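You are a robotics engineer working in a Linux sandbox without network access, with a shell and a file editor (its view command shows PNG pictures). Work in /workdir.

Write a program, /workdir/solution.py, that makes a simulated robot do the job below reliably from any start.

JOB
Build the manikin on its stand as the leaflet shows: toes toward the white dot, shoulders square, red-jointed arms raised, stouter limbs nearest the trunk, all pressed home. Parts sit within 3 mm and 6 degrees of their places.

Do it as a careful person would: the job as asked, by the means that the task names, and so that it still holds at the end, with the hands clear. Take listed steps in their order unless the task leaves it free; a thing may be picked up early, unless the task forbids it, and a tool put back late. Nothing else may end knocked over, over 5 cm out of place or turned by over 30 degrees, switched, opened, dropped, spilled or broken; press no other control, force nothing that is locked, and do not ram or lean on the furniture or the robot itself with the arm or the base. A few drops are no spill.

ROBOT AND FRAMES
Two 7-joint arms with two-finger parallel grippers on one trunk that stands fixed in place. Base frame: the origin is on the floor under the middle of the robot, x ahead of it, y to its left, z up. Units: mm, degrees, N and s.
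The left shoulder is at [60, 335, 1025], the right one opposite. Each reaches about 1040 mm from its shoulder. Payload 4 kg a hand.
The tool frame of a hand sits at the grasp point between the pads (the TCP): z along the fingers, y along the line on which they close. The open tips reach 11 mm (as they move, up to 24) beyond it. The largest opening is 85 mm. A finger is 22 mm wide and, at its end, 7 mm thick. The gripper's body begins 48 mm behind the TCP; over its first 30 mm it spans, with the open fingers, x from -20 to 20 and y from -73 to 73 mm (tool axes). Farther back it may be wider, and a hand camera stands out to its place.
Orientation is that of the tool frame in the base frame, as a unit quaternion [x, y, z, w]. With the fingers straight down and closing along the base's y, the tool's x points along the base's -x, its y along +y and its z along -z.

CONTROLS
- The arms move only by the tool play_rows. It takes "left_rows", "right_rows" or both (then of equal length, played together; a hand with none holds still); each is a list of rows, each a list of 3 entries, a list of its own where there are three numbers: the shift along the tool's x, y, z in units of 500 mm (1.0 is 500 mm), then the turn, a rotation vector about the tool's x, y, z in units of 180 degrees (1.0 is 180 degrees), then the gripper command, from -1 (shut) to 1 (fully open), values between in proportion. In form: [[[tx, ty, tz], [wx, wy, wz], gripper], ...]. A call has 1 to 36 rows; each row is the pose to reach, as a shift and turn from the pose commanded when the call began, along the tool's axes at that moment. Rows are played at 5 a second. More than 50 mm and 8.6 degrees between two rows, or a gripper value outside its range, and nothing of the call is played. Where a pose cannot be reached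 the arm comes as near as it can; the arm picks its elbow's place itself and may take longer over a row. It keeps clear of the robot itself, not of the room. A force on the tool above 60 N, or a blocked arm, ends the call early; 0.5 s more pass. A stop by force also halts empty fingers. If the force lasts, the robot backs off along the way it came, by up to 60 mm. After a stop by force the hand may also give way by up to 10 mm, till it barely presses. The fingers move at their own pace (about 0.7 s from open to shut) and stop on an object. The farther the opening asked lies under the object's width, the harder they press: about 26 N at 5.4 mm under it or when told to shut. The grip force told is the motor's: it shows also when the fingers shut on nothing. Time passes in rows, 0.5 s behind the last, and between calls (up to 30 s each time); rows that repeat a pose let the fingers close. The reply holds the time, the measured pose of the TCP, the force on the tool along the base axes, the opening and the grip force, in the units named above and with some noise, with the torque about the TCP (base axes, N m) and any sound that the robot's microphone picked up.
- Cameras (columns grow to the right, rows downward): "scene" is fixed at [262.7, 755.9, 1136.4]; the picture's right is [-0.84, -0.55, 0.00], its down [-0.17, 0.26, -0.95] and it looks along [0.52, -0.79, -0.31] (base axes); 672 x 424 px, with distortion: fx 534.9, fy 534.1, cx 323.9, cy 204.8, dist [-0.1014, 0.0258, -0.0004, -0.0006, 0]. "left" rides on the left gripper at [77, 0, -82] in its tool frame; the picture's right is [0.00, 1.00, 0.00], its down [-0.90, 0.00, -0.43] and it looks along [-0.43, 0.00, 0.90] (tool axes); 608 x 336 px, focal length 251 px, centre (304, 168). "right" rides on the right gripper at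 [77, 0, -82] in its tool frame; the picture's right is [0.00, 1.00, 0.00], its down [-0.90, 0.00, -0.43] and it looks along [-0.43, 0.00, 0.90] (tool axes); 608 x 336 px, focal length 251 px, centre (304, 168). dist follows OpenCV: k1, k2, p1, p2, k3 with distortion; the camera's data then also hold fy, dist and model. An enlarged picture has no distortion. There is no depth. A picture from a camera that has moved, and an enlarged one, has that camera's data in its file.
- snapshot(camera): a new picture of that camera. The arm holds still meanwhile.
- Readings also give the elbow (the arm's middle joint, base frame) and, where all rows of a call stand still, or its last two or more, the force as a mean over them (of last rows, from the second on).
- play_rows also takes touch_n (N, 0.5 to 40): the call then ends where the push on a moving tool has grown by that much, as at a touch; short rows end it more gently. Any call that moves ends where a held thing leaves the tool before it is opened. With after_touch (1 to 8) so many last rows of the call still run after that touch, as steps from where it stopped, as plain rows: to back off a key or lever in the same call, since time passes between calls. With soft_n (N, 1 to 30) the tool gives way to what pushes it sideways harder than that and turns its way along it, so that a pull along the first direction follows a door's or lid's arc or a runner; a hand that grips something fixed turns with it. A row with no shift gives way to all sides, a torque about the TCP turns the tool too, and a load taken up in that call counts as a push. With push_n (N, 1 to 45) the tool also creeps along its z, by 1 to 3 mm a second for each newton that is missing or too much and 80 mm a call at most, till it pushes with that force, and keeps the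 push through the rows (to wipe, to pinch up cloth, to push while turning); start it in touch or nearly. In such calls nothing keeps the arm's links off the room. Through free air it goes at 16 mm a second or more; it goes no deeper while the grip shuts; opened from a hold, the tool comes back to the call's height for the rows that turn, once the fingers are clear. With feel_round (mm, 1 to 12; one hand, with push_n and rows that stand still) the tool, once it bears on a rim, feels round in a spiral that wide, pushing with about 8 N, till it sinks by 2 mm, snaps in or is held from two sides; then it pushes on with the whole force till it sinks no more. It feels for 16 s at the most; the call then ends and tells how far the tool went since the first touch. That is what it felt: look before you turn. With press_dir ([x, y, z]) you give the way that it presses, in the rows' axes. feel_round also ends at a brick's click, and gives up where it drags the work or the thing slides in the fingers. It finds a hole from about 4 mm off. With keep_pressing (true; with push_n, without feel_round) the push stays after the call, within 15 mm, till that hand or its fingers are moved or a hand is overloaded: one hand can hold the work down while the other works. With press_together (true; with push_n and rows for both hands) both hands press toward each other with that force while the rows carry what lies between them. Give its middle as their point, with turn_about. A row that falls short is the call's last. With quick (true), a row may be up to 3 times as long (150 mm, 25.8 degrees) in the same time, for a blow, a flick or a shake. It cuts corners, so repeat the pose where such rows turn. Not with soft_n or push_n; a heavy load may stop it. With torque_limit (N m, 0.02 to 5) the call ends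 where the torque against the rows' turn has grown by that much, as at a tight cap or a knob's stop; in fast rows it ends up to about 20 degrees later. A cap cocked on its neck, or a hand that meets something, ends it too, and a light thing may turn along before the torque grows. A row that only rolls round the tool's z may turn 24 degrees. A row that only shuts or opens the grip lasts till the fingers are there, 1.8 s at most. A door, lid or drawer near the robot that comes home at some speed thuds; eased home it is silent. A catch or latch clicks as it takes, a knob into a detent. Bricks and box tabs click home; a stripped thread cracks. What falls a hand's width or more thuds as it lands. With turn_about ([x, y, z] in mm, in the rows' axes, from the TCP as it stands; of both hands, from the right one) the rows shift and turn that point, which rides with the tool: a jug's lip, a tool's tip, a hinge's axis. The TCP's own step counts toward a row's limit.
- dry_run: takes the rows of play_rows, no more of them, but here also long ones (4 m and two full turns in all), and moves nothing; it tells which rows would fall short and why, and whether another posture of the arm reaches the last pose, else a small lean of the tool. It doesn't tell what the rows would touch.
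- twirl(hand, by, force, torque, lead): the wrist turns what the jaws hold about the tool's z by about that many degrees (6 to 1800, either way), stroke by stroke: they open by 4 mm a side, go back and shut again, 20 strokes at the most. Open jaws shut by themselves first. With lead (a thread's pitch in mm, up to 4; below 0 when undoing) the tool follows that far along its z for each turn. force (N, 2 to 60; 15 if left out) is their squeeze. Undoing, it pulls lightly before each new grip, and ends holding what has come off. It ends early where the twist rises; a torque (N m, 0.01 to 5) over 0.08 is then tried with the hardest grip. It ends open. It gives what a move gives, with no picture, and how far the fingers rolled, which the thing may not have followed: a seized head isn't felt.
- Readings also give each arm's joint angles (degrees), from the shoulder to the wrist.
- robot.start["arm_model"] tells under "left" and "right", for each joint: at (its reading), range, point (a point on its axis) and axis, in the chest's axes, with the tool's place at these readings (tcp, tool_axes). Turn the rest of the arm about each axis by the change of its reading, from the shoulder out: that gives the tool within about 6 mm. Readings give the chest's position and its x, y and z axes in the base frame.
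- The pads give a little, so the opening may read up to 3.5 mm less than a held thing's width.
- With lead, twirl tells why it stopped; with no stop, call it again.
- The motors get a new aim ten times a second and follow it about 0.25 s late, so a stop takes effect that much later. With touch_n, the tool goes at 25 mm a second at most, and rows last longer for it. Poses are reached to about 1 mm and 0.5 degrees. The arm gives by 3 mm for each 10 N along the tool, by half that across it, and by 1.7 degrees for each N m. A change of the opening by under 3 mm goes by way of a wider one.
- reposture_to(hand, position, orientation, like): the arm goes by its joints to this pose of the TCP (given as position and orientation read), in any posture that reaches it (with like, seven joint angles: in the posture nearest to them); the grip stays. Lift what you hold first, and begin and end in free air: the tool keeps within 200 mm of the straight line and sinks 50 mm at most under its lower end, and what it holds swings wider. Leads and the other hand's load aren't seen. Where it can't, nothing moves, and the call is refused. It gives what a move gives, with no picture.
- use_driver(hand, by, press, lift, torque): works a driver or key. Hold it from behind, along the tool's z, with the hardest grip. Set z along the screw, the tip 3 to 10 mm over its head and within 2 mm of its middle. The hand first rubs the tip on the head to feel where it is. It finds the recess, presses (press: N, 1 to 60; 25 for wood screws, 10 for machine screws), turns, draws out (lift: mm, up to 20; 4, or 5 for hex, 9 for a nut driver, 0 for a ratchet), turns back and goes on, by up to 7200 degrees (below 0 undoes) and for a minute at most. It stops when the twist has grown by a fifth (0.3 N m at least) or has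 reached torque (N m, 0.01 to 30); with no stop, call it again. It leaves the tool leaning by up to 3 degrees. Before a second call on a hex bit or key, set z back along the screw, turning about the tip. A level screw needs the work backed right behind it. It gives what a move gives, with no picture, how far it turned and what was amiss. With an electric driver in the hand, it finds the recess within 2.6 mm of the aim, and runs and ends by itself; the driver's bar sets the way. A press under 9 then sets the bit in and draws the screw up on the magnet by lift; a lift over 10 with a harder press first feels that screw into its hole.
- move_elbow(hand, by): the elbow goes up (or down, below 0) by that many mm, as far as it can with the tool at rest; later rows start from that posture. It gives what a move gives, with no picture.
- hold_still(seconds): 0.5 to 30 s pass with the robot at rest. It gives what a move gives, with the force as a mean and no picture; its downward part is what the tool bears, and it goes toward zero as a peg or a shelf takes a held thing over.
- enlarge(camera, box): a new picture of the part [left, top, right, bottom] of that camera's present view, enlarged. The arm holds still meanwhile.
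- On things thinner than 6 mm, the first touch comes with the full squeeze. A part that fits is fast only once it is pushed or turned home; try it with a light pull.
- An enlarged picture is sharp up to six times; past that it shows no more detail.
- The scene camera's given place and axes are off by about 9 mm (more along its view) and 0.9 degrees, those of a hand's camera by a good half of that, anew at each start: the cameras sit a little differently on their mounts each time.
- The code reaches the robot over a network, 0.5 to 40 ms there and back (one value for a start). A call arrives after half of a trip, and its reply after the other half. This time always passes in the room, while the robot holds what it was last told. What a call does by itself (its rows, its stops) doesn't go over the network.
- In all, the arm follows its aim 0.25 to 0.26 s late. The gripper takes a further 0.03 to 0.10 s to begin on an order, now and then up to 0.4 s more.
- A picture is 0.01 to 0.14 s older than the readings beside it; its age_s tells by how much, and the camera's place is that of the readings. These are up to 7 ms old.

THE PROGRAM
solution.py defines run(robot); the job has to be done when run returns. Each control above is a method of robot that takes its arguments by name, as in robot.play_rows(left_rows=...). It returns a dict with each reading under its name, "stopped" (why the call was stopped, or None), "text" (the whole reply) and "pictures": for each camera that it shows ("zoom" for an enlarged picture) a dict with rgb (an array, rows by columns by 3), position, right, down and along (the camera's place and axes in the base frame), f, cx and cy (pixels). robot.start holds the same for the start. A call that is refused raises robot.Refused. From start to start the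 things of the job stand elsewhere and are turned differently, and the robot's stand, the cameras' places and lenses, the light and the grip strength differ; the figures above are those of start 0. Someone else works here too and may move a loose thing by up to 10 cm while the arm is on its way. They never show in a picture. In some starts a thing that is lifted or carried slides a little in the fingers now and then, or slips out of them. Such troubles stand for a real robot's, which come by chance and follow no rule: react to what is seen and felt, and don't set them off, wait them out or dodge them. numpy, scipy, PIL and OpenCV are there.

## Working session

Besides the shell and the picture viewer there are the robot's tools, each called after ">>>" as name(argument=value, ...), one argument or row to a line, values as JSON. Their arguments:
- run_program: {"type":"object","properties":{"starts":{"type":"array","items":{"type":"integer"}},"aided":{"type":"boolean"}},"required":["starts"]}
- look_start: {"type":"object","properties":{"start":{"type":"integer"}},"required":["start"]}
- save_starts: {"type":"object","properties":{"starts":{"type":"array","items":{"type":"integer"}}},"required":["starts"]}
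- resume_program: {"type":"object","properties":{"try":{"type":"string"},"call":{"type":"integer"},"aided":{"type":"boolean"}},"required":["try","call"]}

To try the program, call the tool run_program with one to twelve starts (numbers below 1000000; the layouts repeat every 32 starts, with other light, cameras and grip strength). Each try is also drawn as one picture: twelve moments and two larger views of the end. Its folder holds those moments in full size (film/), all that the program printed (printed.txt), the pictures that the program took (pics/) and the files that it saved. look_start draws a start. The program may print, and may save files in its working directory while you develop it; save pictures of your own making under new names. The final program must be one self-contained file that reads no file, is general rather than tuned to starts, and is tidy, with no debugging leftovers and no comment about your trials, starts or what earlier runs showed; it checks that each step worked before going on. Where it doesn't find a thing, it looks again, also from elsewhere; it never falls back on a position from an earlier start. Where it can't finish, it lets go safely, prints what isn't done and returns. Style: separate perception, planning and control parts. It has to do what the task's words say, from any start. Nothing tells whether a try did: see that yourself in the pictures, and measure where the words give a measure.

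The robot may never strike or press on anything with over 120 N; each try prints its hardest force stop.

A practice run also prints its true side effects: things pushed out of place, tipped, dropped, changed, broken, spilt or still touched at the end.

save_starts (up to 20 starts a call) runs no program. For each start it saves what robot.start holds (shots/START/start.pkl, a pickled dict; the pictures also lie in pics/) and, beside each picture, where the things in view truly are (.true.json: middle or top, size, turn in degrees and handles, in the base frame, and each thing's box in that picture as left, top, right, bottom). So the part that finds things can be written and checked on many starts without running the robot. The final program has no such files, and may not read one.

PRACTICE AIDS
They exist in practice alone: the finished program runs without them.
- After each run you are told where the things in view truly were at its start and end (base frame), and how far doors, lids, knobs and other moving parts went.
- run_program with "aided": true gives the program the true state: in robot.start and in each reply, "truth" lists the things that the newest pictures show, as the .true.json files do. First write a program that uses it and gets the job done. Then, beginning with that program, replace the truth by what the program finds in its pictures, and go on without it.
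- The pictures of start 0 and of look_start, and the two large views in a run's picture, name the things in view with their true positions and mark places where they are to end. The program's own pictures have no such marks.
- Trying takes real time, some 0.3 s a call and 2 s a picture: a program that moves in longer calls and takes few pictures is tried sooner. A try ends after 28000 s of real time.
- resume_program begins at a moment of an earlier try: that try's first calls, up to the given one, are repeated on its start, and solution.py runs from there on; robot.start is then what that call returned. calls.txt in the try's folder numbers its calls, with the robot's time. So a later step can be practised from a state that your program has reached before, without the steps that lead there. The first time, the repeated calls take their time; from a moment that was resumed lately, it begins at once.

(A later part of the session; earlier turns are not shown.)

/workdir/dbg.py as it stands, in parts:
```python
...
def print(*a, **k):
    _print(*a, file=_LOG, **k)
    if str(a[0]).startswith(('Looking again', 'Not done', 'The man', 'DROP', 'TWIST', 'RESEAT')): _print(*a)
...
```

>>> run_program(
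  starts=[20,21,22,23,24,25,26,27,28,29,30,31],
)

```text
start 20: the program ran to its end; ended at 812 s after 723 calls; force stops 0; side effects: none; picture: runs/041_start20/film.png
truly, at the start (base frame, mm): manikin stand middle [755.0, -9.0, 753.0], turned -65.0 degrees; manikin hip block middle [752.0, 288.0, 764.0], turned -79.0 degrees; manikin foot middle [675.0, 222.0, 759.0], turned -79.0 degrees; manikin shin middle [769.0, 199.0, 775.0], turned -79.0 degrees; manikin thigh middle [735.0, 376.0, 779.0], turned -79.0 degrees; manikin foot middle [653.0, -213.0, 759.0], turned -83.0 degrees; manikin shin middle [741.0, -213.0, 775.0], turned -83.0 degrees; manikin thigh middle [762.0, -391.0, 779.0], turned -83.0 degrees; manikin waist ball middle [664.0, 322.0, 760.0], turned -79.0 degrees; manikin chest middle [751.0, -302.0, 772.0], turned -83.0 degrees; manikin head middle [678.0, -361.0, 767.0], turned -83.0 degrees; manikin upper arm middle [692.0, 175.0, 771.0], turned -79.0 degrees; manikin forearm middle [655.0, 371.0, 768.0], turned -79.0 degrees; manikin hand middle [673.0, 273.0, 762.0], turned -79.0 degrees; manikin upper arm middle [672.0, -311.0, 771.0], turned -83.0 degrees; manikin forearm middle [684.0, -411.0, 768.0], turned -83.0 degrees
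truly, at the end (base frame, mm): manikin stand middle [755.0, -9.0, 753.0], turned -65.0 degrees; manikin hip block middle [760.0, -6.0, 876.0], turned -65.0 degrees; manikin foot middle [749.0, 2.0, 769.0], turned -65.0 degrees; manikin shin middle [755.0, 5.0, 797.0], turned -125.0 degrees; manikin thigh middle [755.0, 5.0, 846.0], turned -135.0 degrees; manikin foot middle [759.0, -20.0, 769.0], turned -66.0 degrees; manikin shin middle [766.0, -18.0, 797.0], turned -68.0 degrees; manikin thigh middle [766.0, -18.0, 846.0], turned -58.0 degrees; manikin waist ball middle [760.0, -6.0, 894.0], turned -123.0 degrees; manikin chest middle [760.0, -6.0, 921.0], turned -65.0 degrees; manikin head middle [760.0, -6.0, 954.0], turned -58.0 degrees; manikin upper arm middle [749.0, 18.0, 954.0], turned -135.0 degrees; manikin forearm middle [749.0, 18.0, 988.0], turned -103.0 degrees; manikin hand middle [749.0, 18.0, 1013.0], turned -64.0 degrees; manikin forearm middle [771.0, -30.0, 988.0], turned -48.0 degrees; manikin hand middle [771.0, -30.0, 1013.0], turned -65.0 degrees
The manikin is built.

start 21: the program ran to its end; ended at 786 s after 694 calls; force stops 0; side effects: none; picture: runs/041_start21/film.png
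truly, at the start (base frame, mm): manikin stand middle [769.0, -55.0, 753.0], turned -90.0 degrees; manikin hip block middle [749.0, 280.0, 764.0], turned -93.0 degrees; manikin foot middle [659.0, 235.0, 759.0], turned -93.0 degrees; manikin shin middle [745.0, 190.0, 775.0], turned -93.0 degrees; manikin thigh middle [754.0, 370.0, 779.0], turned -93.0 degrees; manikin foot middle [688.0, -200.0, 759.0], turned -96.0 degrees; manikin shin middle [773.0, -220.0, 775.0], turned -96.0 degrees; manikin thigh middle [753.0, -398.0, 779.0], turned -96.0 degrees; manikin waist ball middle [672.0, 334.0, 760.0], turned -93.0 degrees; manikin chest middle [763.0, -309.0, 772.0], turned -96.0 degrees; manikin head middle [678.0, -350.0, 767.0], turned -96.0 degrees; manikin upper arm middle [664.0, 185.0, 771.0], turned -93.0 degrees; manikin forearm middle [674.0, 384.0, 768.0], turned -93.0 degrees; manikin hand middle [669.0, 284.0, 762.0], turned -93.0 degrees; manikin upper arm middle [684.0, -300.0, 771.0], turned -96.0 degrees; manikin forearm middle [673.0, -399.0, 768.0], turned -96.0 degrees
truly, at the end (base frame, mm): manikin stand middle [769.0, -55.0, 753.0], turned -90.0 degrees; manikin hip block middle [775.0, -55.0, 876.0], turned -90.0 degrees; manikin foot middle [767.0, -43.0, 769.0], turned -90.0 degrees; manikin shin middle [775.0, -43.0, 797.0], turned -152.0 degrees; manikin thigh middle [775.0, -43.0, 846.0], turned -163.0 degrees; manikin foot middle [767.0, -68.0, 769.0], turned -90.0 degrees; manikin shin middle [775.0, -68.0, 797.0], turned -86.0 degrees; manikin thigh middle [775.0, -68.0, 846.0], turned -67.0 degrees; manikin waist ball middle [775.0, -55.0, 894.0], turned -134.0 degrees; manikin chest middle [774.0, -55.0, 921.0], turned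 -90.0 degrees; manikin head middle [774.0, -55.0, 956.0], turned -77.0 degrees; manikin upper arm middle [774.0, -29.0, 954.0], turned -153.0 degrees; manikin forearm middle [774.0, -29.0, 988.0], turned -134.0 degrees; manikin hand middle [774.0, -29.0, 1013.0], turned -91.0 degrees; manikin upper arm middle [775.0, -82.0, 954.0], turned -27.0 degrees; manikin forearm middle [775.0, -82.0, 988.0], turned -66.0 degrees
The manikin is built.

start 22: the program ran to its end; ended at 873 s after 772 calls; force stops 0; side effects: none; picture: runs/041_start22/film.png
truly, at the start (base frame, mm): manikin stand middle [734.0, 21.0, 753.0], turned -93.0 degrees; manikin hip block middle [745.0, 272.0, 764.0], turned -87.0 degrees; manikin foot middle [660.0, 218.0, 759.0], turned -87.0 degrees; manikin shin middle [749.0, 182.0, 775.0], turned -87.0 degrees; manikin thigh middle [741.0, 362.0, 779.0], turned -87.0 degrees; manikin foot middle [693.0, -172.0, 759.0], turned -100.0 degrees; manikin shin middle [777.0, -197.0, 775.0], turned -100.0 degrees; manikin thigh middle [745.0, -375.0, 779.0], turned -100.0 degrees; manikin waist ball middle [663.0, 318.0, 760.0], turned -87.0 degrees; manikin chest middle [761.0, -286.0, 772.0], turned -100.0 degrees; manikin head middle [673.0, -321.0, 767.0], turned -100.0 degrees; manikin upper arm middle [670.0, 169.0, 771.0], turned -87.0 degrees; manikin forearm middle [660.0, 368.0, 768.0], turned -87.0 degrees; manikin hand middle [665.0, 268.0, 762.0], turned -87.0 degrees; manikin upper arm middle [682.0, -272.0, 771.0], turned -100.0 degrees; manikin forearm middle [665.0, -370.0, 768.0], turned -100.0 degrees
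truly, at the end (base frame, mm): manikin stand middle [734.0, 21.0, 753.0], turned -93.0 degrees; manikin hip block middle [740.0, 20.0, 876.0], turned -93.0 degrees; manikin foot middle [733.0, 34.0, 769.0], turned -93.0 degrees; manikin shin middle [741.0, 33.0, 797.0], turned -100.0 degrees; manikin thigh middle [741.0, 33.0, 846.0], turned -110.0 degrees; manikin foot middle [732.0, 8.0, 769.0], turned -91.0 degrees; manikin shin middle [739.0, 8.0, 797.0], turned -32.0 degrees; manikin thigh middle [739.0, 8.0, 846.0], turned -25.0 degrees; manikin waist ball middle [740.0, 20.0, 894.0], turned -149.0 degrees; manikin chest middle [740.0, 20.0, 921.0], turned -94.0 degrees; manikin head middle [740.0, 21.0, 955.0], turned -75.0 degrees; manikin upper arm middle [742.0, 47.0, 954.0], turned -142.0 degrees; manikin forearm middle [742.0, 47.0, 988.0], turned -122.0 degrees; manikin hand middle [742.0, 47.0, 1013.0], turned -94.0 degrees; manikin upper arm middle [738.0, -6.0, 954.0], turned -43.0 degrees; manikin forearm middle [738.0, -6.0, 988.0], turned -75.0 degrees
Looking again: the hip block slipped out of the fingers.
The manikin is built.

start 23: the program ran to its end; ended at 751 s after 664 calls; force stops 0; side effects: none; picture: runs/041_start23/film.png
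truly, at the start (base frame, mm): manikin stand middle [750.0, -16.0, 753.0], turned -79.0 degrees; manikin hip block middle [775.0, 290.0, 764.0], turned -94.0 degrees; manikin foot middle [685.0, 246.0, 759.0], turned -94.0 degrees; manikin shin middle [769.0, 200.0, 775.0], turned -94.0 degrees; manikin thigh middle [781.0, 380.0, 779.0], turned -94.0 degrees; manikin foot middle [648.0, -228.0, 759.0], turned -73.0 degrees; manikin shin middle [735.0, -212.0, 775.0], turned -73.0 degrees; manikin thigh middle [788.0, -384.0, 779.0], turned -73.0 degrees; manikin waist ball middle [699.0, 346.0, 760.0], turned -94.0 degrees; manikin chest middle [761.0, -298.0, 772.0], turned -73.0 degrees; manikin head middle [699.0, -369.0, 767.0], turned -73.0 degrees; manikin upper arm middle [689.0, 196.0, 771.0], turned -94.0 degrees; manikin forearm middle [702.0, 395.0, 768.0], turned -94.0 degrees; manikin hand middle [695.0, 296.0, 762.0], turned -94.0 degrees; manikin upper arm middle [685.0, -321.0, 771.0], turned -73.0 degrees; manikin forearm middle [714.0, -417.0, 768.0], turned -73.0 degrees
truly, at the end (base frame, mm): manikin stand middle [750.0, -16.0, 753.0], turned -79.0 degrees; manikin hip block middle [756.0, -15.0, 876.0], turned -79.0 degrees; manikin foot middle [746.0, -4.0, 769.0], turned -79.0 degrees; manikin shin middle [754.0, -3.0, 797.0], turned -153.0 degrees; manikin thigh middle [754.0, -3.0, 846.0], turned -164.0 degrees; manikin foot middle [751.0, -29.0, 769.0], turned -79.0 degrees; manikin shin middle [758.0, -27.0, 797.0], turned -62.0 degrees; manikin thigh middle [758.0, -27.0, 846.0], turned -52.0 degrees; manikin waist ball middle [756.0, -15.0, 894.0], turned -143.0 degrees; manikin chest middle [756.0, -15.0, 921.0], turned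 -80.0 degrees; manikin head middle [756.0, -15.0, 955.0], turned -61.0 degrees; manikin upper arm middle [751.0, 11.0, 954.0], turned -163.0 degrees; manikin forearm middle [752.0, 11.0, 988.0], turned -133.0 degrees; manikin hand middle [752.0, 11.0, 1013.0], turned -79.0 degrees; manikin upper arm middle [761.0, -41.0, 954.0], turned -2.0 degrees; manikin forearm middle [761.0, -41.0, 988.0], turned -42.0 degrees
The manikin is built.

start 24: the program ran to its end; ended at 825 s after 723 calls; force stops 0; side effects: none; picture: runs/041_start24/film.png
truly, at the start (base frame, mm): manikin stand middle [742.0, 5.0, 753.0], turned -60.0 degrees; manikin hip block middle [752.0, 267.0, 764.0], turned -81.0 degrees; manikin foot middle [673.0, 205.0, 759.0], turned -81.0 degrees; manikin shin middle [765.0, 178.0, 775.0], turned -81.0 degrees; manikin thigh middle [738.0, 356.0, 779.0], turned -81.0 degrees; manikin foot middle [654.0, -207.0, 759.0], turned -90.0 degrees; manikin shin middle [741.0, -217.0, 775.0], turned -90.0 degrees; manikin thigh middle [741.0, -397.0, 779.0], turned -90.0 degrees; manikin waist ball middle [665.0, 305.0, 760.0], turned -81.0 degrees; manikin chest middle [741.0, -307.0, 772.0], turned -90.0 degrees; manikin head middle [661.0, -357.0, 767.0], turned -90.0 degrees; manikin upper arm middle [688.0, 157.0, 771.0], turned -81.0 degrees; manikin forearm middle [658.0, 354.0, 768.0], turned -81.0 degrees; manikin hand middle [673.0, 255.0, 762.0], turned -81.0 degrees; manikin upper arm middle [661.0, -307.0, 771.0], turned -90.0 degrees; manikin forearm middle [661.0, -407.0, 768.0], turned -90.0 degrees
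truly, at the end (base frame, mm): manikin stand middle [742.0, 5.0, 753.0], turned -60.0 degrees; manikin hip block middle [747.0, 8.0, 876.0], turned -61.0 degrees; manikin foot middle [735.0, 15.0, 769.0], turned -61.0 degrees; manikin shin middle [741.0, 19.0, 797.0], turned -121.0 degrees; manikin thigh middle [741.0, 19.0, 846.0], turned -141.0 degrees; manikin foot middle [747.0, -7.0, 769.0], turned -60.0 degrees; manikin shin middle [754.0, -3.0, 797.0], turned -71.0 degrees; manikin thigh middle [754.0, -3.0, 846.0], turned -50.0 degrees; manikin waist ball middle [747.0, 8.0, 894.0], turned -123.0 degrees; manikin chest middle [747.0, 8.0, 921.0], turned -60.0 degrees; manikin head middle [747.0, 8.0, 954.0], turned -70.0 degrees; manikin upper arm middle [734.0, 31.0, 954.0], turned -132.0 degrees; manikin forearm middle [760.0, -15.0, 988.0], turned -110.0 degrees; manikin hand middle [734.0, 31.0, 1013.0], turned -58.0 degrees; manikin upper arm middle [760.0, -15.0, 954.0], turned -29.0 degrees; manikin forearm middle [734.0, 31.0, 988.0], turned -49.0 degrees
The manikin is built.

start 25: the program ran to its end; ended at 793 s after 702 calls; force stops 0; side effects: none; picture: runs/041_start25/film.png
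truly, at the start (base frame, mm): manikin stand middle [751.0, 21.0, 753.0], turned -87.0 degrees; manikin hip block middle [763.0, 282.0, 764.0], turned -84.0 degrees; manikin foot middle [682.0, 222.0, 759.0], turned -84.0 degrees; manikin shin middle [773.0, 192.0, 775.0], turned -84.0 degrees; manikin thigh middle [753.0, 371.0, 779.0], turned -84.0 degrees; manikin foot middle [683.0, -174.0, 759.0], turned -97.0 degrees; manikin shin middle [768.0, -194.0, 775.0], turned -97.0 degrees; manikin thigh middle [748.0, -373.0, 779.0], turned -97.0 degrees; manikin waist ball middle [678.0, 323.0, 760.0], turned -84.0 degrees; manikin chest middle [758.0, -283.0, 772.0], turned -97.0 degrees; manikin head middle [673.0, -324.0, 767.0], turned -97.0 degrees; manikin upper arm middle [695.0, 173.0, 771.0], turned -84.0 degrees; manikin forearm middle [672.0, 372.0, 768.0], turned -84.0 degrees; manikin hand middle [684.0, 273.0, 762.0], turned -84.0 degrees; manikin upper arm middle [679.0, -274.0, 771.0], turned -97.0 degrees; manikin forearm middle [667.0, -374.0, 768.0], turned -97.0 degrees
truly, at the end (base frame, mm): manikin stand middle [751.0, 21.0, 753.0], turned -86.0 degrees; manikin hip block middle [757.0, 21.0, 876.0], turned -86.0 degrees; manikin foot middle [749.0, 33.0, 769.0], turned -86.0 degrees; manikin shin middle [756.0, 34.0, 797.0], turned -150.0 degrees; manikin thigh middle [756.0, 34.0, 846.0], turned -159.0 degrees; manikin foot middle [750.0, 8.0, 769.0], turned -87.0 degrees; manikin shin middle [758.0, 9.0, 797.0], turned -83.0 degrees; manikin thigh middle [758.0, 9.0, 846.0], turned -85.0 degrees; manikin waist ball middle [757.0, 21.0, 894.0], turned -114.0 degrees; manikin chest middle [757.0, 21.0, 921.0], turned -86.0 degrees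; manikin head middle [757.0, 21.0, 954.0], turned -74.0 degrees; manikin upper arm middle [755.0, 48.0, 954.0], turned -140.0 degrees; manikin forearm middle [755.0, 48.0, 988.0], turned -109.0 degrees; manikin hand middle [756.0, 48.0, 1013.0], turned -87.0 degrees; manikin forearm middle [759.0, -5.0, 988.0], turned -63.0 degrees; manikin hand middle [759.0, -5.0, 1013.0], turned -85.0 degrees
The manikin is built.

start 26: the program ran to its end; ended at 792 s after 689 calls; force stops 0; side effects: none; picture: runs/041_start26/film.png
truly, at the start (base frame, mm): manikin stand middle [744.0, 15.0, 753.0], turned -101.0 degrees; manikin hip block middle [777.0, 266.0, 764.0], turned -90.0 degrees; manikin foot middle [689.0, 216.0, 759.0], turned -90.0 degrees; manikin shin middle [776.0, 176.0, 775.0], turned -90.0 degrees; manikin thigh middle [777.0, 356.0, 779.0], turned -90.0 degrees; manikin foot middle [656.0, -215.0, 759.0], turned -88.0 degrees; manikin shin middle [744.0, -222.0, 775.0], turned -88.0 degrees; manikin thigh middle [750.0, -402.0, 779.0], turned -88.0 degrees; manikin waist ball middle [697.0, 316.0, 760.0], turned -90.0 degrees; manikin chest middle [747.0, -312.0, 772.0], turned -88.0 degrees; manikin head middle [669.0, -365.0, 767.0], turned -88.0 degrees; manikin upper arm middle [696.0, 166.0, 771.0], turned -90.0 degrees; manikin forearm middle [697.0, 366.0, 768.0], turned -90.0 degrees; manikin hand middle [697.0, 266.0, 762.0], turned -90.0 degrees; manikin upper arm middle [667.0, -315.0, 771.0], turned -88.0 degrees; manikin forearm middle [670.0, -415.0, 768.0], turned -88.0 degrees
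truly, at the end (base frame, mm): manikin stand middle [744.0, 15.0, 753.0], turned -101.0 degrees; manikin hip block middle [750.0, 15.0, 876.0], turned -101.0 degrees; manikin foot middle [745.0, 28.0, 769.0], turned -101.0 degrees; manikin shin middle [752.0, 27.0, 797.0], turned -101.0 degrees; manikin thigh middle [752.0, 27.0, 846.0], turned -111.0 degrees; manikin foot middle [740.0, 3.0, 769.0], turned -100.0 degrees; manikin shin middle [748.0, 2.0, 797.0], turned -29.0 degrees; manikin thigh middle [748.0, 2.0, 846.0], turned -9.0 degrees; manikin waist ball middle [750.0, 15.0, 894.0], turned -111.0 degrees; manikin chest middle [750.0, 15.0, 921.0], turned -101.0 degrees; manikin head middle [750.0, 15.0, 955.0], turned -59.0 degrees; manikin upper arm middle [755.0, 41.0, 954.0], turned -150.0 degrees; manikin forearm middle [755.0, 41.0, 988.0], turned -111.0 degrees; manikin hand middle [755.0, 41.0, 1013.0], turned -100.0 degrees; manikin forearm middle [745.0, -11.0, 988.0], turned -48.0 degrees; manikin hand middle [745.0, -11.0, 1013.0], turned -101.0 degrees
The manikin is built.

start 27: the program ran to its end; ended at 854 s after 767 calls; force stops 0; side effects: none; picture: runs/041_start27/film.png
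truly, at the start (base frame, mm): manikin stand middle [734.0, -34.0, 753.0], turned -63.0 degrees; manikin hip block middle [742.0, 267.0, 764.0], turned -97.0 degrees; manikin foot middle [649.0, 227.0, 759.0], turned -97.0 degrees; manikin shin middle [731.0, 177.0, 775.0], turned -97.0 degrees; manikin thigh middle [753.0, 356.0, 779.0], turned -97.0 degrees; manikin foot middle [655.0, -196.0, 759.0], turned -82.0 degrees; manikin shin middle [743.0, -194.0, 775.0], turned -82.0 degrees; manikin thigh middle [766.0, -372.0, 779.0], turned -82.0 degrees; manikin waist ball middle [669.0, 326.0, 760.0], turned -97.0 degrees; manikin chest middle [755.0, -283.0, 772.0], turned -82.0 degrees; manikin head middle [682.0, -343.0, 767.0], turned -82.0 degrees; manikin upper arm middle [651.0, 177.0, 771.0], turned -97.0 degrees; manikin forearm middle [675.0, 375.0, 768.0], turned -97.0 degrees; manikin hand middle [663.0, 276.0, 762.0], turned -97.0 degrees; manikin upper arm middle [675.0, -294.0, 771.0], turned -82.0 degrees; manikin forearm middle [688.0, -393.0, 768.0], turned -82.0 degrees
truly, at the end (base frame, mm): manikin stand middle [734.0, -34.0, 753.0], turned -63.0 degrees; manikin hip block middle [740.0, -31.0, 876.0], turned -63.0 degrees; manikin foot middle [728.0, -24.0, 769.0], turned -63.0 degrees; manikin shin middle [734.0, -20.0, 797.0], turned -140.0 degrees; manikin thigh middle [734.0, -20.0, 846.0], turned -160.0 degrees; manikin foot middle [739.0, -46.0, 769.0], turned -63.0 degrees; manikin shin middle [745.0, -43.0, 797.0], turned -66.0 degrees; manikin thigh middle [745.0, -43.0, 846.0], turned -55.0 degrees; manikin waist ball middle [740.0, -31.0, 894.0], turned -136.0 degrees; manikin chest middle [740.0, -31.0, 921.0], turned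 -63.0 degrees; manikin head middle [740.0, -31.0, 954.0], turned -54.0 degrees; manikin upper arm middle [728.0, -8.0, 954.0], turned -150.0 degrees; manikin forearm middle [752.0, -55.0, 988.0], turned -131.0 degrees; manikin hand middle [728.0, -8.0, 1013.0], turned -62.0 degrees; manikin upper arm middle [752.0, -55.0, 954.0], turned -31.0 degrees; manikin forearm middle [728.0, -8.0, 988.0], turned -47.0 degrees
Looking again: the upper arm slipped out of the fingers.
The manikin is built.

start 28: the program ran to its end; ended at 820 s after 716 calls; force stops 0; side effects: none; picture: runs/041_start28/film.png
truly, at the start (base frame, mm): manikin stand middle [748.0, -12.0, 753.0], turned -70.0 degrees; manikin hip block middle [760.0, 293.0, 764.0], turned -80.0 degrees; manikin foot middle [683.0, 228.0, 759.0], turned -80.0 degrees; manikin shin middle [776.0, 204.0, 775.0], turned -80.0 degrees; manikin thigh middle [744.0, 381.0, 779.0], turned -80.0 degrees; manikin foot middle [658.0, -204.0, 759.0], turned -81.0 degrees; manikin shin middle [745.0, -200.0, 775.0], turned -81.0 degrees; manikin thigh middle [775.0, -377.0, 779.0], turned -81.0 degrees; manikin waist ball middle [672.0, 328.0, 760.0], turned -80.0 degrees; manikin chest middle [760.0, -289.0, 772.0], turned -81.0 degrees; manikin head middle [689.0, -351.0, 767.0], turned -81.0 degrees; manikin upper arm middle [700.0, 180.0, 771.0], turned -80.0 degrees; manikin forearm middle [663.0, 377.0, 768.0], turned -80.0 degrees; manikin hand middle [681.0, 278.0, 762.0], turned -80.0 degrees; manikin upper arm middle [681.0, -302.0, 771.0], turned -81.0 degrees; manikin forearm middle [698.0, -400.0, 768.0], turned -81.0 degrees
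truly, at the end (base frame, mm): manikin stand middle [747.0, -12.0, 753.0], turned -70.0 degrees; manikin hip block middle [753.0, -10.0, 876.0], turned -69.0 degrees; manikin foot middle [742.0, 0.0, 769.0], turned -70.0 degrees; manikin shin middle [749.0, 2.0, 797.0], turned -130.0 degrees; manikin thigh middle [749.0, 2.0, 846.0], turned -139.0 degrees; manikin foot middle [750.0, -24.0, 769.0], turned -69.0 degrees; manikin shin middle [757.0, -21.0, 797.0], turned -70.0 degrees; manikin thigh middle [757.0, -21.0, 846.0], turned -60.0 degrees; manikin waist ball middle [753.0, -10.0, 894.0], turned -117.0 degrees; manikin chest middle [753.0, -10.0, 921.0], turned -70.0 degrees; manikin head middle [753.0, -9.0, 954.0], turned -60.0 degrees; manikin upper arm middle [744.0, 15.0, 954.0], turned -140.0 degrees; manikin forearm middle [744.0, 15.0, 988.0], turned -120.0 degrees; manikin hand middle [744.0, 15.0, 1013.0], turned -71.0 degrees; manikin forearm middle [762.0, -34.0, 988.0], turned -52.0 degrees; manikin hand middle [762.0, -34.0, 1013.0], turned -69.0 degrees
The manikin is built.

start 29: the program ran to its end; ended at 755 s after 651 calls; force stops 0; side effects: none; picture: runs/041_start29/film.png
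truly, at the start (base frame, mm): manikin stand middle [765.0, 9.0, 753.0], turned -99.0 degrees; manikin hip block middle [764.0, 273.0, 764.0], turned -89.0 degrees; manikin foot middle [678.0, 221.0, 759.0], turned -89.0 degrees; manikin shin middle [766.0, 183.0, 775.0], turned -89.0 degrees; manikin thigh middle [762.0, 363.0, 779.0], turned -89.0 degrees; manikin foot middle [697.0, -171.0, 759.0], turned -104.0 degrees; manikin shin middle [779.0, -201.0, 775.0], turned -104.0 degrees; manikin thigh middle [737.0, -376.0, 779.0], turned -104.0 degrees; manikin waist ball middle [683.0, 321.0, 760.0], turned -89.0 degrees; manikin chest middle [758.0, -289.0, 772.0], turned -104.0 degrees; manikin head middle [669.0, -318.0, 767.0], turned -104.0 degrees; manikin upper arm middle [686.0, 171.0, 771.0], turned -89.0 degrees; manikin forearm middle [682.0, 371.0, 768.0], turned -89.0 degrees; manikin hand middle [684.0, 271.0, 762.0], turned -89.0 degrees; manikin upper arm middle [681.0, -270.0, 771.0], turned -104.0 degrees; manikin forearm middle [657.0, -367.0, 768.0], turned -104.0 degrees
truly, at the end (base frame, mm): manikin stand middle [765.0, 9.0, 753.0], turned -99.0 degrees; manikin hip block middle [771.0, 8.0, 876.0], turned -99.0 degrees; manikin foot middle [766.0, 22.0, 769.0], turned -98.0 degrees; manikin shin middle [773.0, 21.0, 797.0], turned -97.0 degrees; manikin thigh middle [773.0, 21.0, 846.0], turned -108.0 degrees; manikin foot middle [762.0, -3.0, 769.0], turned -98.0 degrees; manikin shin middle [769.0, -4.0, 797.0], turned -42.0 degrees; manikin thigh middle [769.0, -4.0, 846.0], turned -32.0 degrees; manikin waist ball middle [771.0, 8.0, 894.0], turned -108.0 degrees; manikin chest middle [771.0, 8.0, 921.0], turned -99.0 degrees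; manikin head middle [770.0, 9.0, 955.0], turned -82.0 degrees; manikin upper arm middle [775.0, 35.0, 954.0], turned -146.0 degrees; manikin forearm middle [775.0, 35.0, 988.0], turned -107.0 degrees; manikin hand middle [774.0, 35.0, 1013.0], turned -98.0 degrees; manikin upper arm middle [767.0, -18.0, 954.0], turned -51.0 degrees; manikin forearm middle [767.0, -18.0, 988.0], turned -82.0 degrees
The manikin is built.

start 30: the program ran to its end; ended at 916 s after 824 calls; force stops 0; side effects: none; picture: runs/041_start30/film.png
truly, at the start (base frame, mm): manikin stand middle [770.0, -39.0, 753.0], turned -114.0 degrees; manikin hip block middle [743.0, 272.0, 764.0], turned -84.0 degrees; manikin foot middle [662.0, 213.0, 759.0], turned -84.0 degrees; manikin shin middle [753.0, 183.0, 775.0], turned -84.0 degrees; manikin thigh middle [733.0, 362.0, 779.0], turned -84.0 degrees; manikin foot middle [700.0, -194.0, 759.0], turned -100.0 degrees; manikin shin middle [784.0, -219.0, 775.0], turned -100.0 degrees; manikin thigh middle [753.0, -397.0, 779.0], turned -100.0 degrees; manikin waist ball middle [658.0, 313.0, 760.0], turned -84.0 degrees; manikin chest middle [769.0, -308.0, 772.0], turned -100.0 degrees; manikin head middle [681.0, -343.0, 767.0], turned -100.0 degrees; manikin upper arm middle [674.0, 164.0, 771.0], turned -84.0 degrees; manikin forearm middle [652.0, 363.0, 768.0], turned -84.0 degrees; manikin hand middle [663.0, 264.0, 762.0], turned -84.0 degrees; manikin upper arm middle [690.0, -294.0, 771.0], turned -100.0 degrees; manikin forearm middle [673.0, -393.0, 768.0], turned -100.0 degrees
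truly, at the end (base frame, mm): manikin stand middle [770.0, -39.0, 753.0], turned -114.0 degrees; manikin hip block middle [775.0, -42.0, 876.0], turned -115.0 degrees; manikin foot middle [774.0, -27.0, 769.0], turned -115.0 degrees; manikin shin middle [780.0, -30.0, 797.0], turned -98.0 degrees; manikin thigh middle [780.0, -30.0, 846.0], turned -98.0 degrees; manikin foot middle [763.0, -50.0, 769.0], turned -115.0 degrees; manikin shin middle [770.0, -53.0, 797.0], turned -54.0 degrees; manikin thigh middle [770.0, -53.0, 846.0], turned -34.0 degrees; manikin waist ball middle [775.0, -42.0, 894.0], turned -140.0 degrees; manikin chest middle [775.0, -42.0, 921.0], turned -115.0 degrees; manikin head middle [775.0, -41.0, 955.0], turned -78.0 degrees; manikin upper arm middle [786.0, -18.0, 954.0], turned 152.0 degrees; manikin forearm middle [786.0, -18.0, 988.0], turned -119.0 degrees; manikin hand middle [786.0, -17.0, 1013.0], turned -116.0 degrees; manikin upper arm middle [764.0, -66.0, 954.0], turned -35.0 degrees; manikin forearm middle [763.0, -66.0, 988.0], turned -65.0 degrees
Looking again: the upper arm slipped out of the fingers.
The manikin is built.

start 31: the program ran to its end; ended at 833 s after 723 calls; force stops 0; side effects: none; picture: runs/041_start31/film.png
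truly, at the start (base frame, mm): manikin stand middle [771.0, -57.0, 753.0], turned -100.0 degrees; manikin hip block middle [745.0, 289.0, 764.0], turned -90.0 degrees; manikin foot middle [658.0, 239.0, 759.0], turned -90.0 degrees; manikin shin middle [745.0, 199.0, 775.0], turned -90.0 degrees; manikin thigh middle [746.0, 379.0, 779.0], turned -90.0 degrees; manikin foot middle [684.0, -176.0, 759.0], turned -102.0 degrees; manikin shin middle [768.0, -204.0, 775.0], turned -102.0 degrees; manikin thigh middle [731.0, -380.0, 779.0], turned -102.0 degrees; manikin waist ball middle [666.0, 339.0, 760.0], turned -90.0 degrees; manikin chest middle [750.0, -292.0, 772.0], turned -102.0 degrees; manikin head middle [661.0, -325.0, 767.0], turned -102.0 degrees; manikin upper arm middle [665.0, 189.0, 771.0], turned -90.0 degrees; manikin forearm middle [666.0, 389.0, 768.0], turned -90.0 degrees; manikin hand middle [665.0, 289.0, 762.0], turned -90.0 degrees; manikin upper arm middle [671.0, -276.0, 771.0], turned -102.0 degrees; manikin forearm middle [651.0, -373.0, 768.0], turned -102.0 degrees
truly, at the end (base frame, mm): manikin stand middle [771.0, -57.0, 753.0], turned -100.0 degrees; manikin hip block middle [777.0, -58.0, 876.0], turned -100.0 degrees; manikin foot middle [772.0, -45.0, 769.0], turned -100.0 degrees; manikin shin middle [779.0, -46.0, 797.0], turned -109.0 degrees; manikin thigh middle [779.0, -46.0, 846.0], turned -121.0 degrees; manikin foot middle [768.0, -69.0, 769.0], turned -99.0 degrees; manikin shin middle [775.0, -71.0, 797.0], turned -41.0 degrees; manikin thigh middle [775.0, -71.0, 846.0], turned -32.0 degrees; manikin waist ball middle [777.0, -58.0, 894.0], turned -157.0 degrees; manikin chest middle [777.0, -58.0, 921.0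], turned -100.0 degrees; manikin head middle [777.0, -58.0, 956.0], turned -72.0 degrees; manikin upper arm middle [782.0, -32.0, 954.0], turned -150.0 degrees; manikin forearm middle [782.0, -32.0, 988.0], turned -131.0 degrees; manikin hand middle [782.0, -32.0, 1013.0], turned -100.0 degrees; manikin upper arm middle [772.0, -84.0, 954.0], turned -51.0 degrees; manikin forearm middle [772.0, -84.0, 988.0], turned -82.0 degrees
The manikin is built.
```

```bash
cd /workdir; ls runs/041_start21 runs/041_start21/film; ls runs/041_start21/pics | tail -5; python -c "
from PIL import Image
import glob
for f in sorted(glob.glob('runs/041_start21/film/*'))+['runs/041_start21/film.png']: 
    if f.endswith('png') or f.endswith('jpg'): print(f, Image.open(f).size)"; du -sh runs
```

```text
runs/041_start21:
calls.txt
film
film.png
pics
printed.txt
solution.py

runs/041_start21/film:
00_0s.png
01_40s.png
02_80s.png
03_104s.png
04_147s.png
05_184s.png
06_254s.png
07_317s.png
08_439s.png
09_546s.png
10_711s.png
11_786s.png
738_zoom.png
739_zoom.json
739_zoom.png
740_zoom.json
740_zoom.png
runs/041_start21/film/00_0s.png (640, 400)
runs/041_start21/film/01_40s.png (640, 400)
runs/041_start21/film/02_80s.png (640, 400)
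runs/041_start21/film/03_104s.png (640, 400)
runs/041_start21/film/04_147s.png (640, 400)
runs/041_start21/film/05_184s.png (640, 400)
runs/041_start21/film/06_254s.png (640, 400)
runs/041_start21/film/07_317s.png (640, 400)
runs/041_start21/film/08_439s.png (640, 400)
runs/041_start21/film/09_546s.png (640, 400)
runs/041_start21/film/10_711s.png (640, 400)
runs/041_start21/film/11_786s.png (640, 400)
runs/041_start21/film.png (1280, 1000)
1.5G	runs
```

View /workdir/runs/041_start21/film.png

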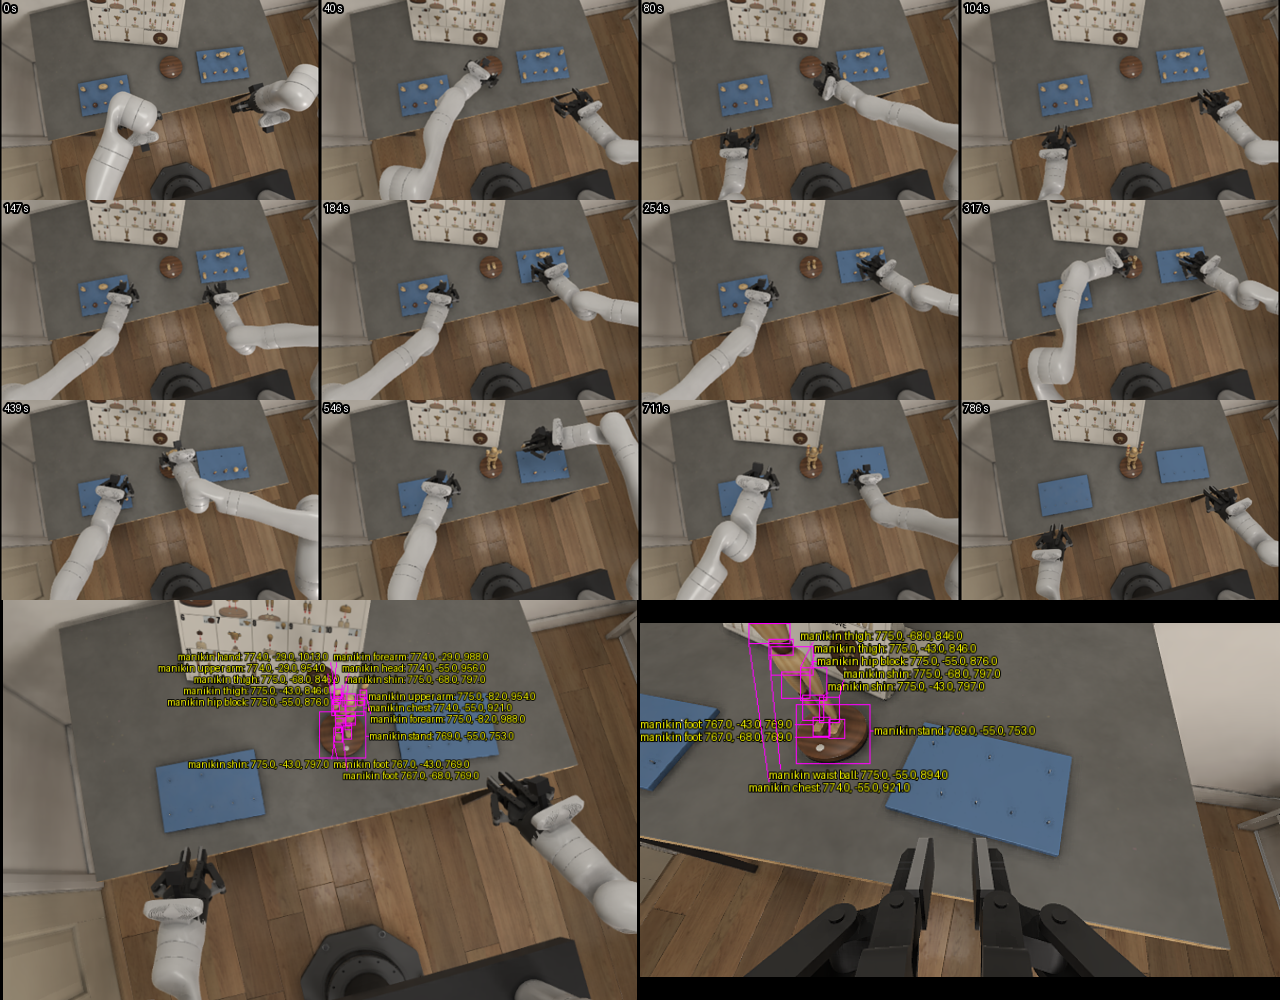

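```bash
cd /workdir; python - <<'E'
import glob, cv2, numpy as np
for name, starts in (("a", range(20,26)), ("b", range(26,32))):
    rows=[]
    for s in starts:
        z=sorted(glob.glob(f'runs/041_start{s}/pics/*_zoom.png'), key=lambda f:int(f.split('/')[-1].split('_')[0]))
        ims=[cv2.resize(cv2.imread(f),(456,252),interpolation=cv2.INTER_AREA) for f in (z[-2],z[-1],z[-5])]
        row=np.hstack(ims); cv2.putText(row,str(s),(5,25),0,0.9,(0,0,255),2); rows.append(row)
    cv2.imwrite(f'v/end041{name}.png',np.vstack(rows))
E
```

```text
(no output)
```

View /workdir/v/end041a.png

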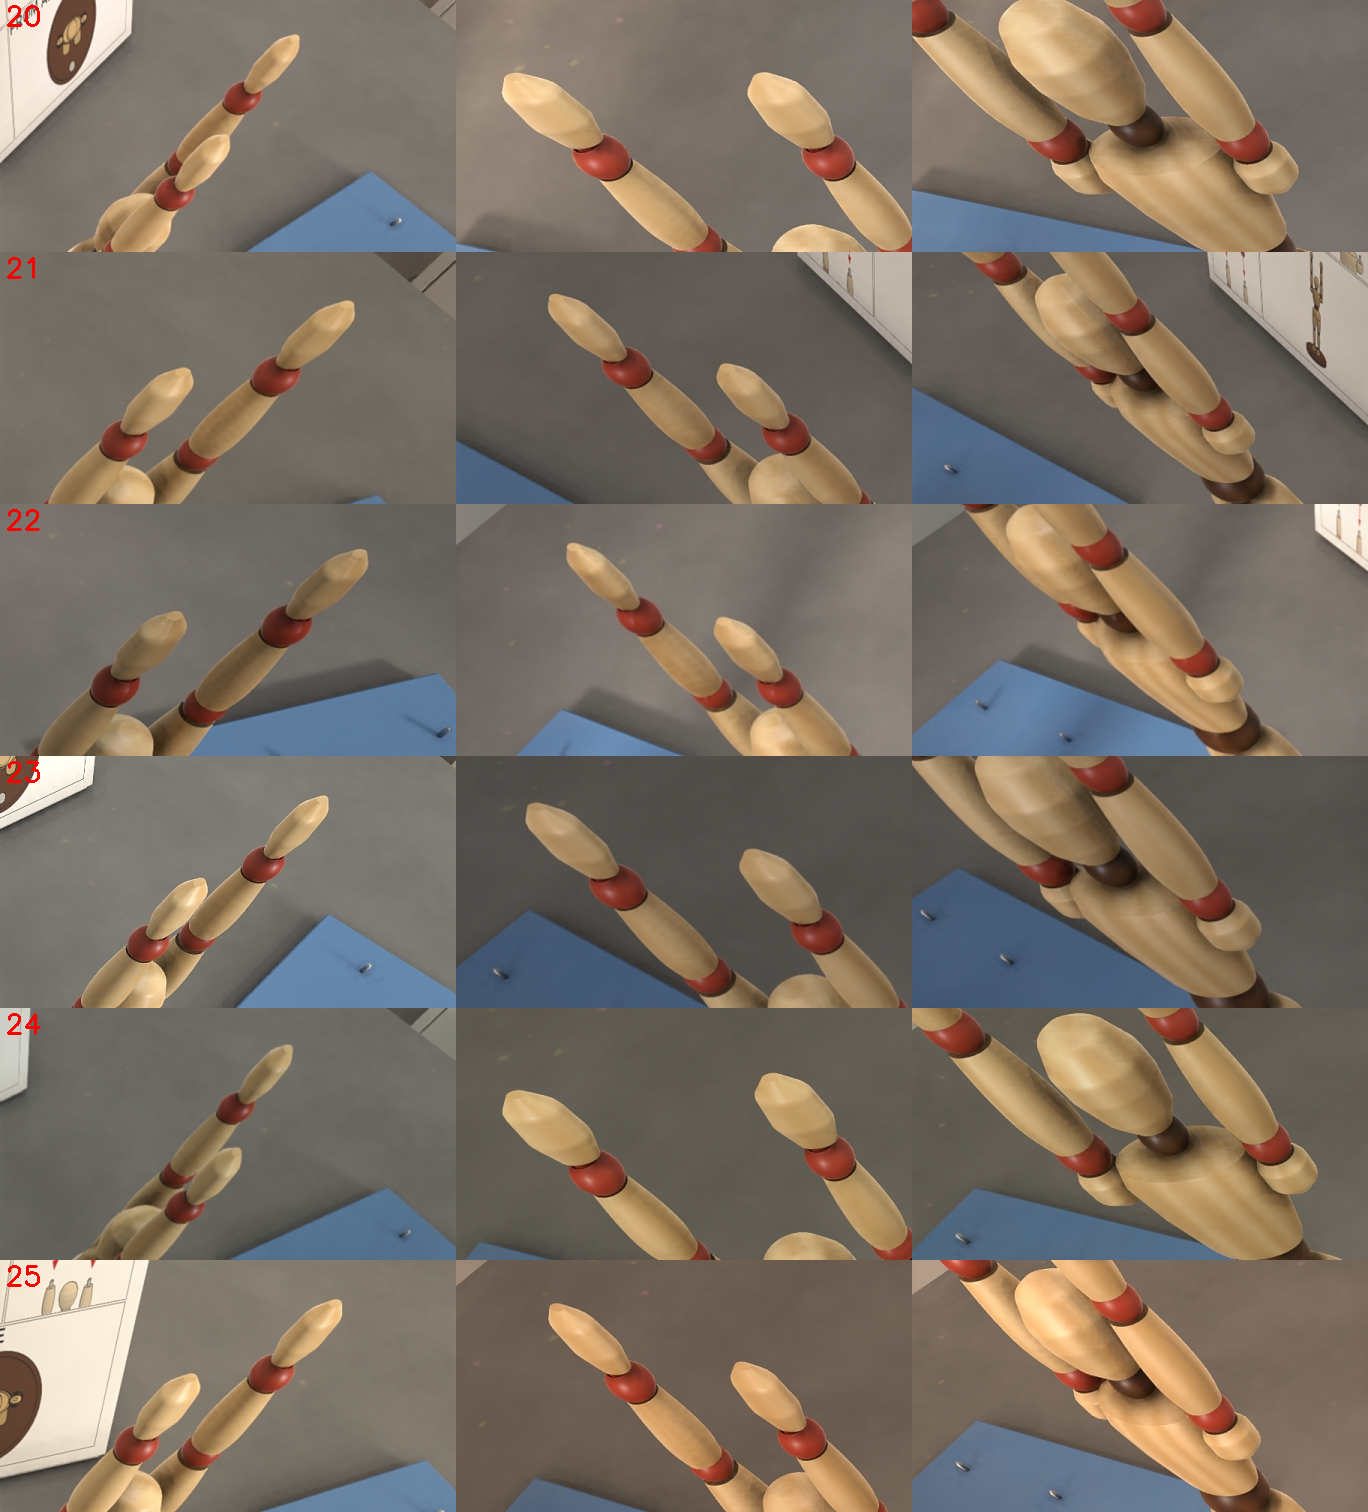

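View /workdir/v/end041b.png

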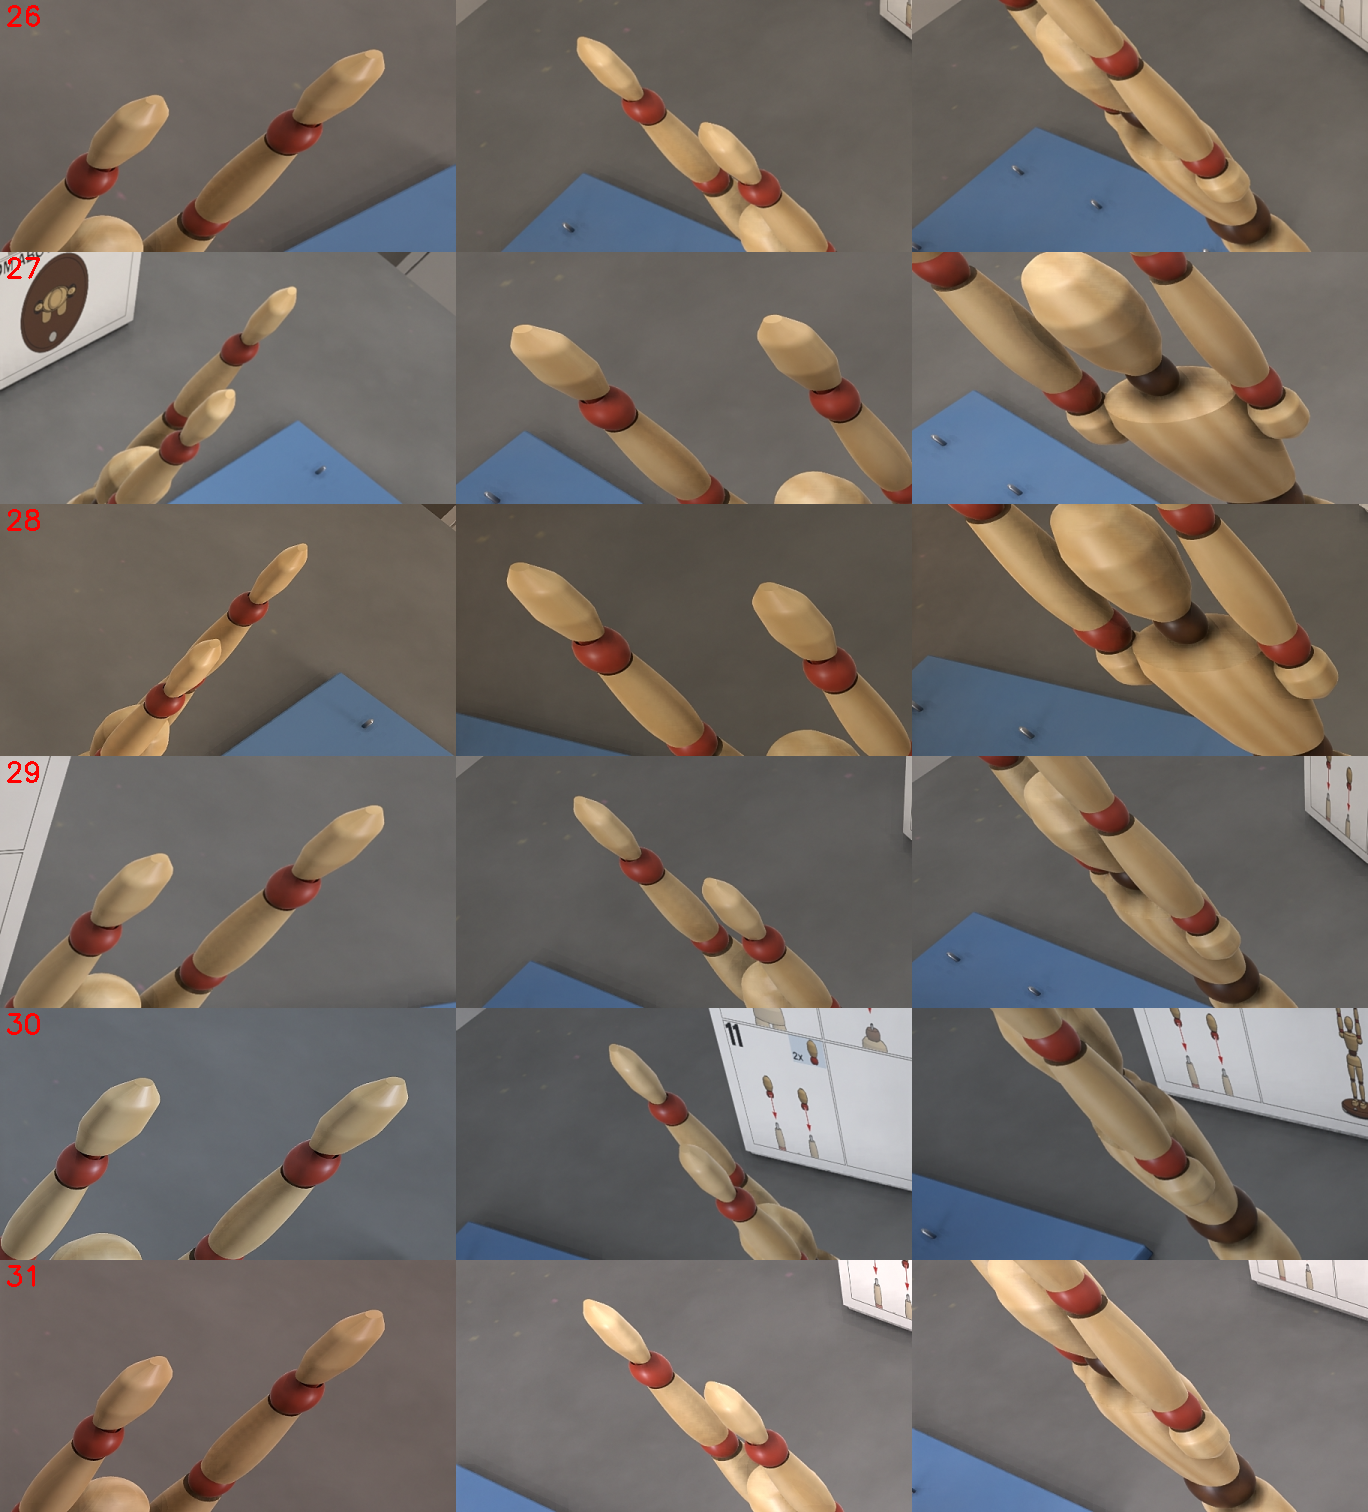

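```bash
cd /workdir; for s in 22 27 30; do echo == $s; grep -n -i "thud\|left the tool" runs/041_start$s/calls.txt | head -5; done; head -3 runs/041_start22/calls.txt; md5sum solution.py; for d in runs/041_*; do ls $d/pics | sort -n | head -n -24 | sed "s#^#$d/pics/#" | xargs rm -f; done; du -sh runs
```

```text
== 22
== 27
== 30
1 14.5 s reposture_to
2 29.1 s reposture_to
3 29.1 s snapshot
9c2a970a02cef9c3d56f0e4bf788b25c  solution.py
999M	runs
```

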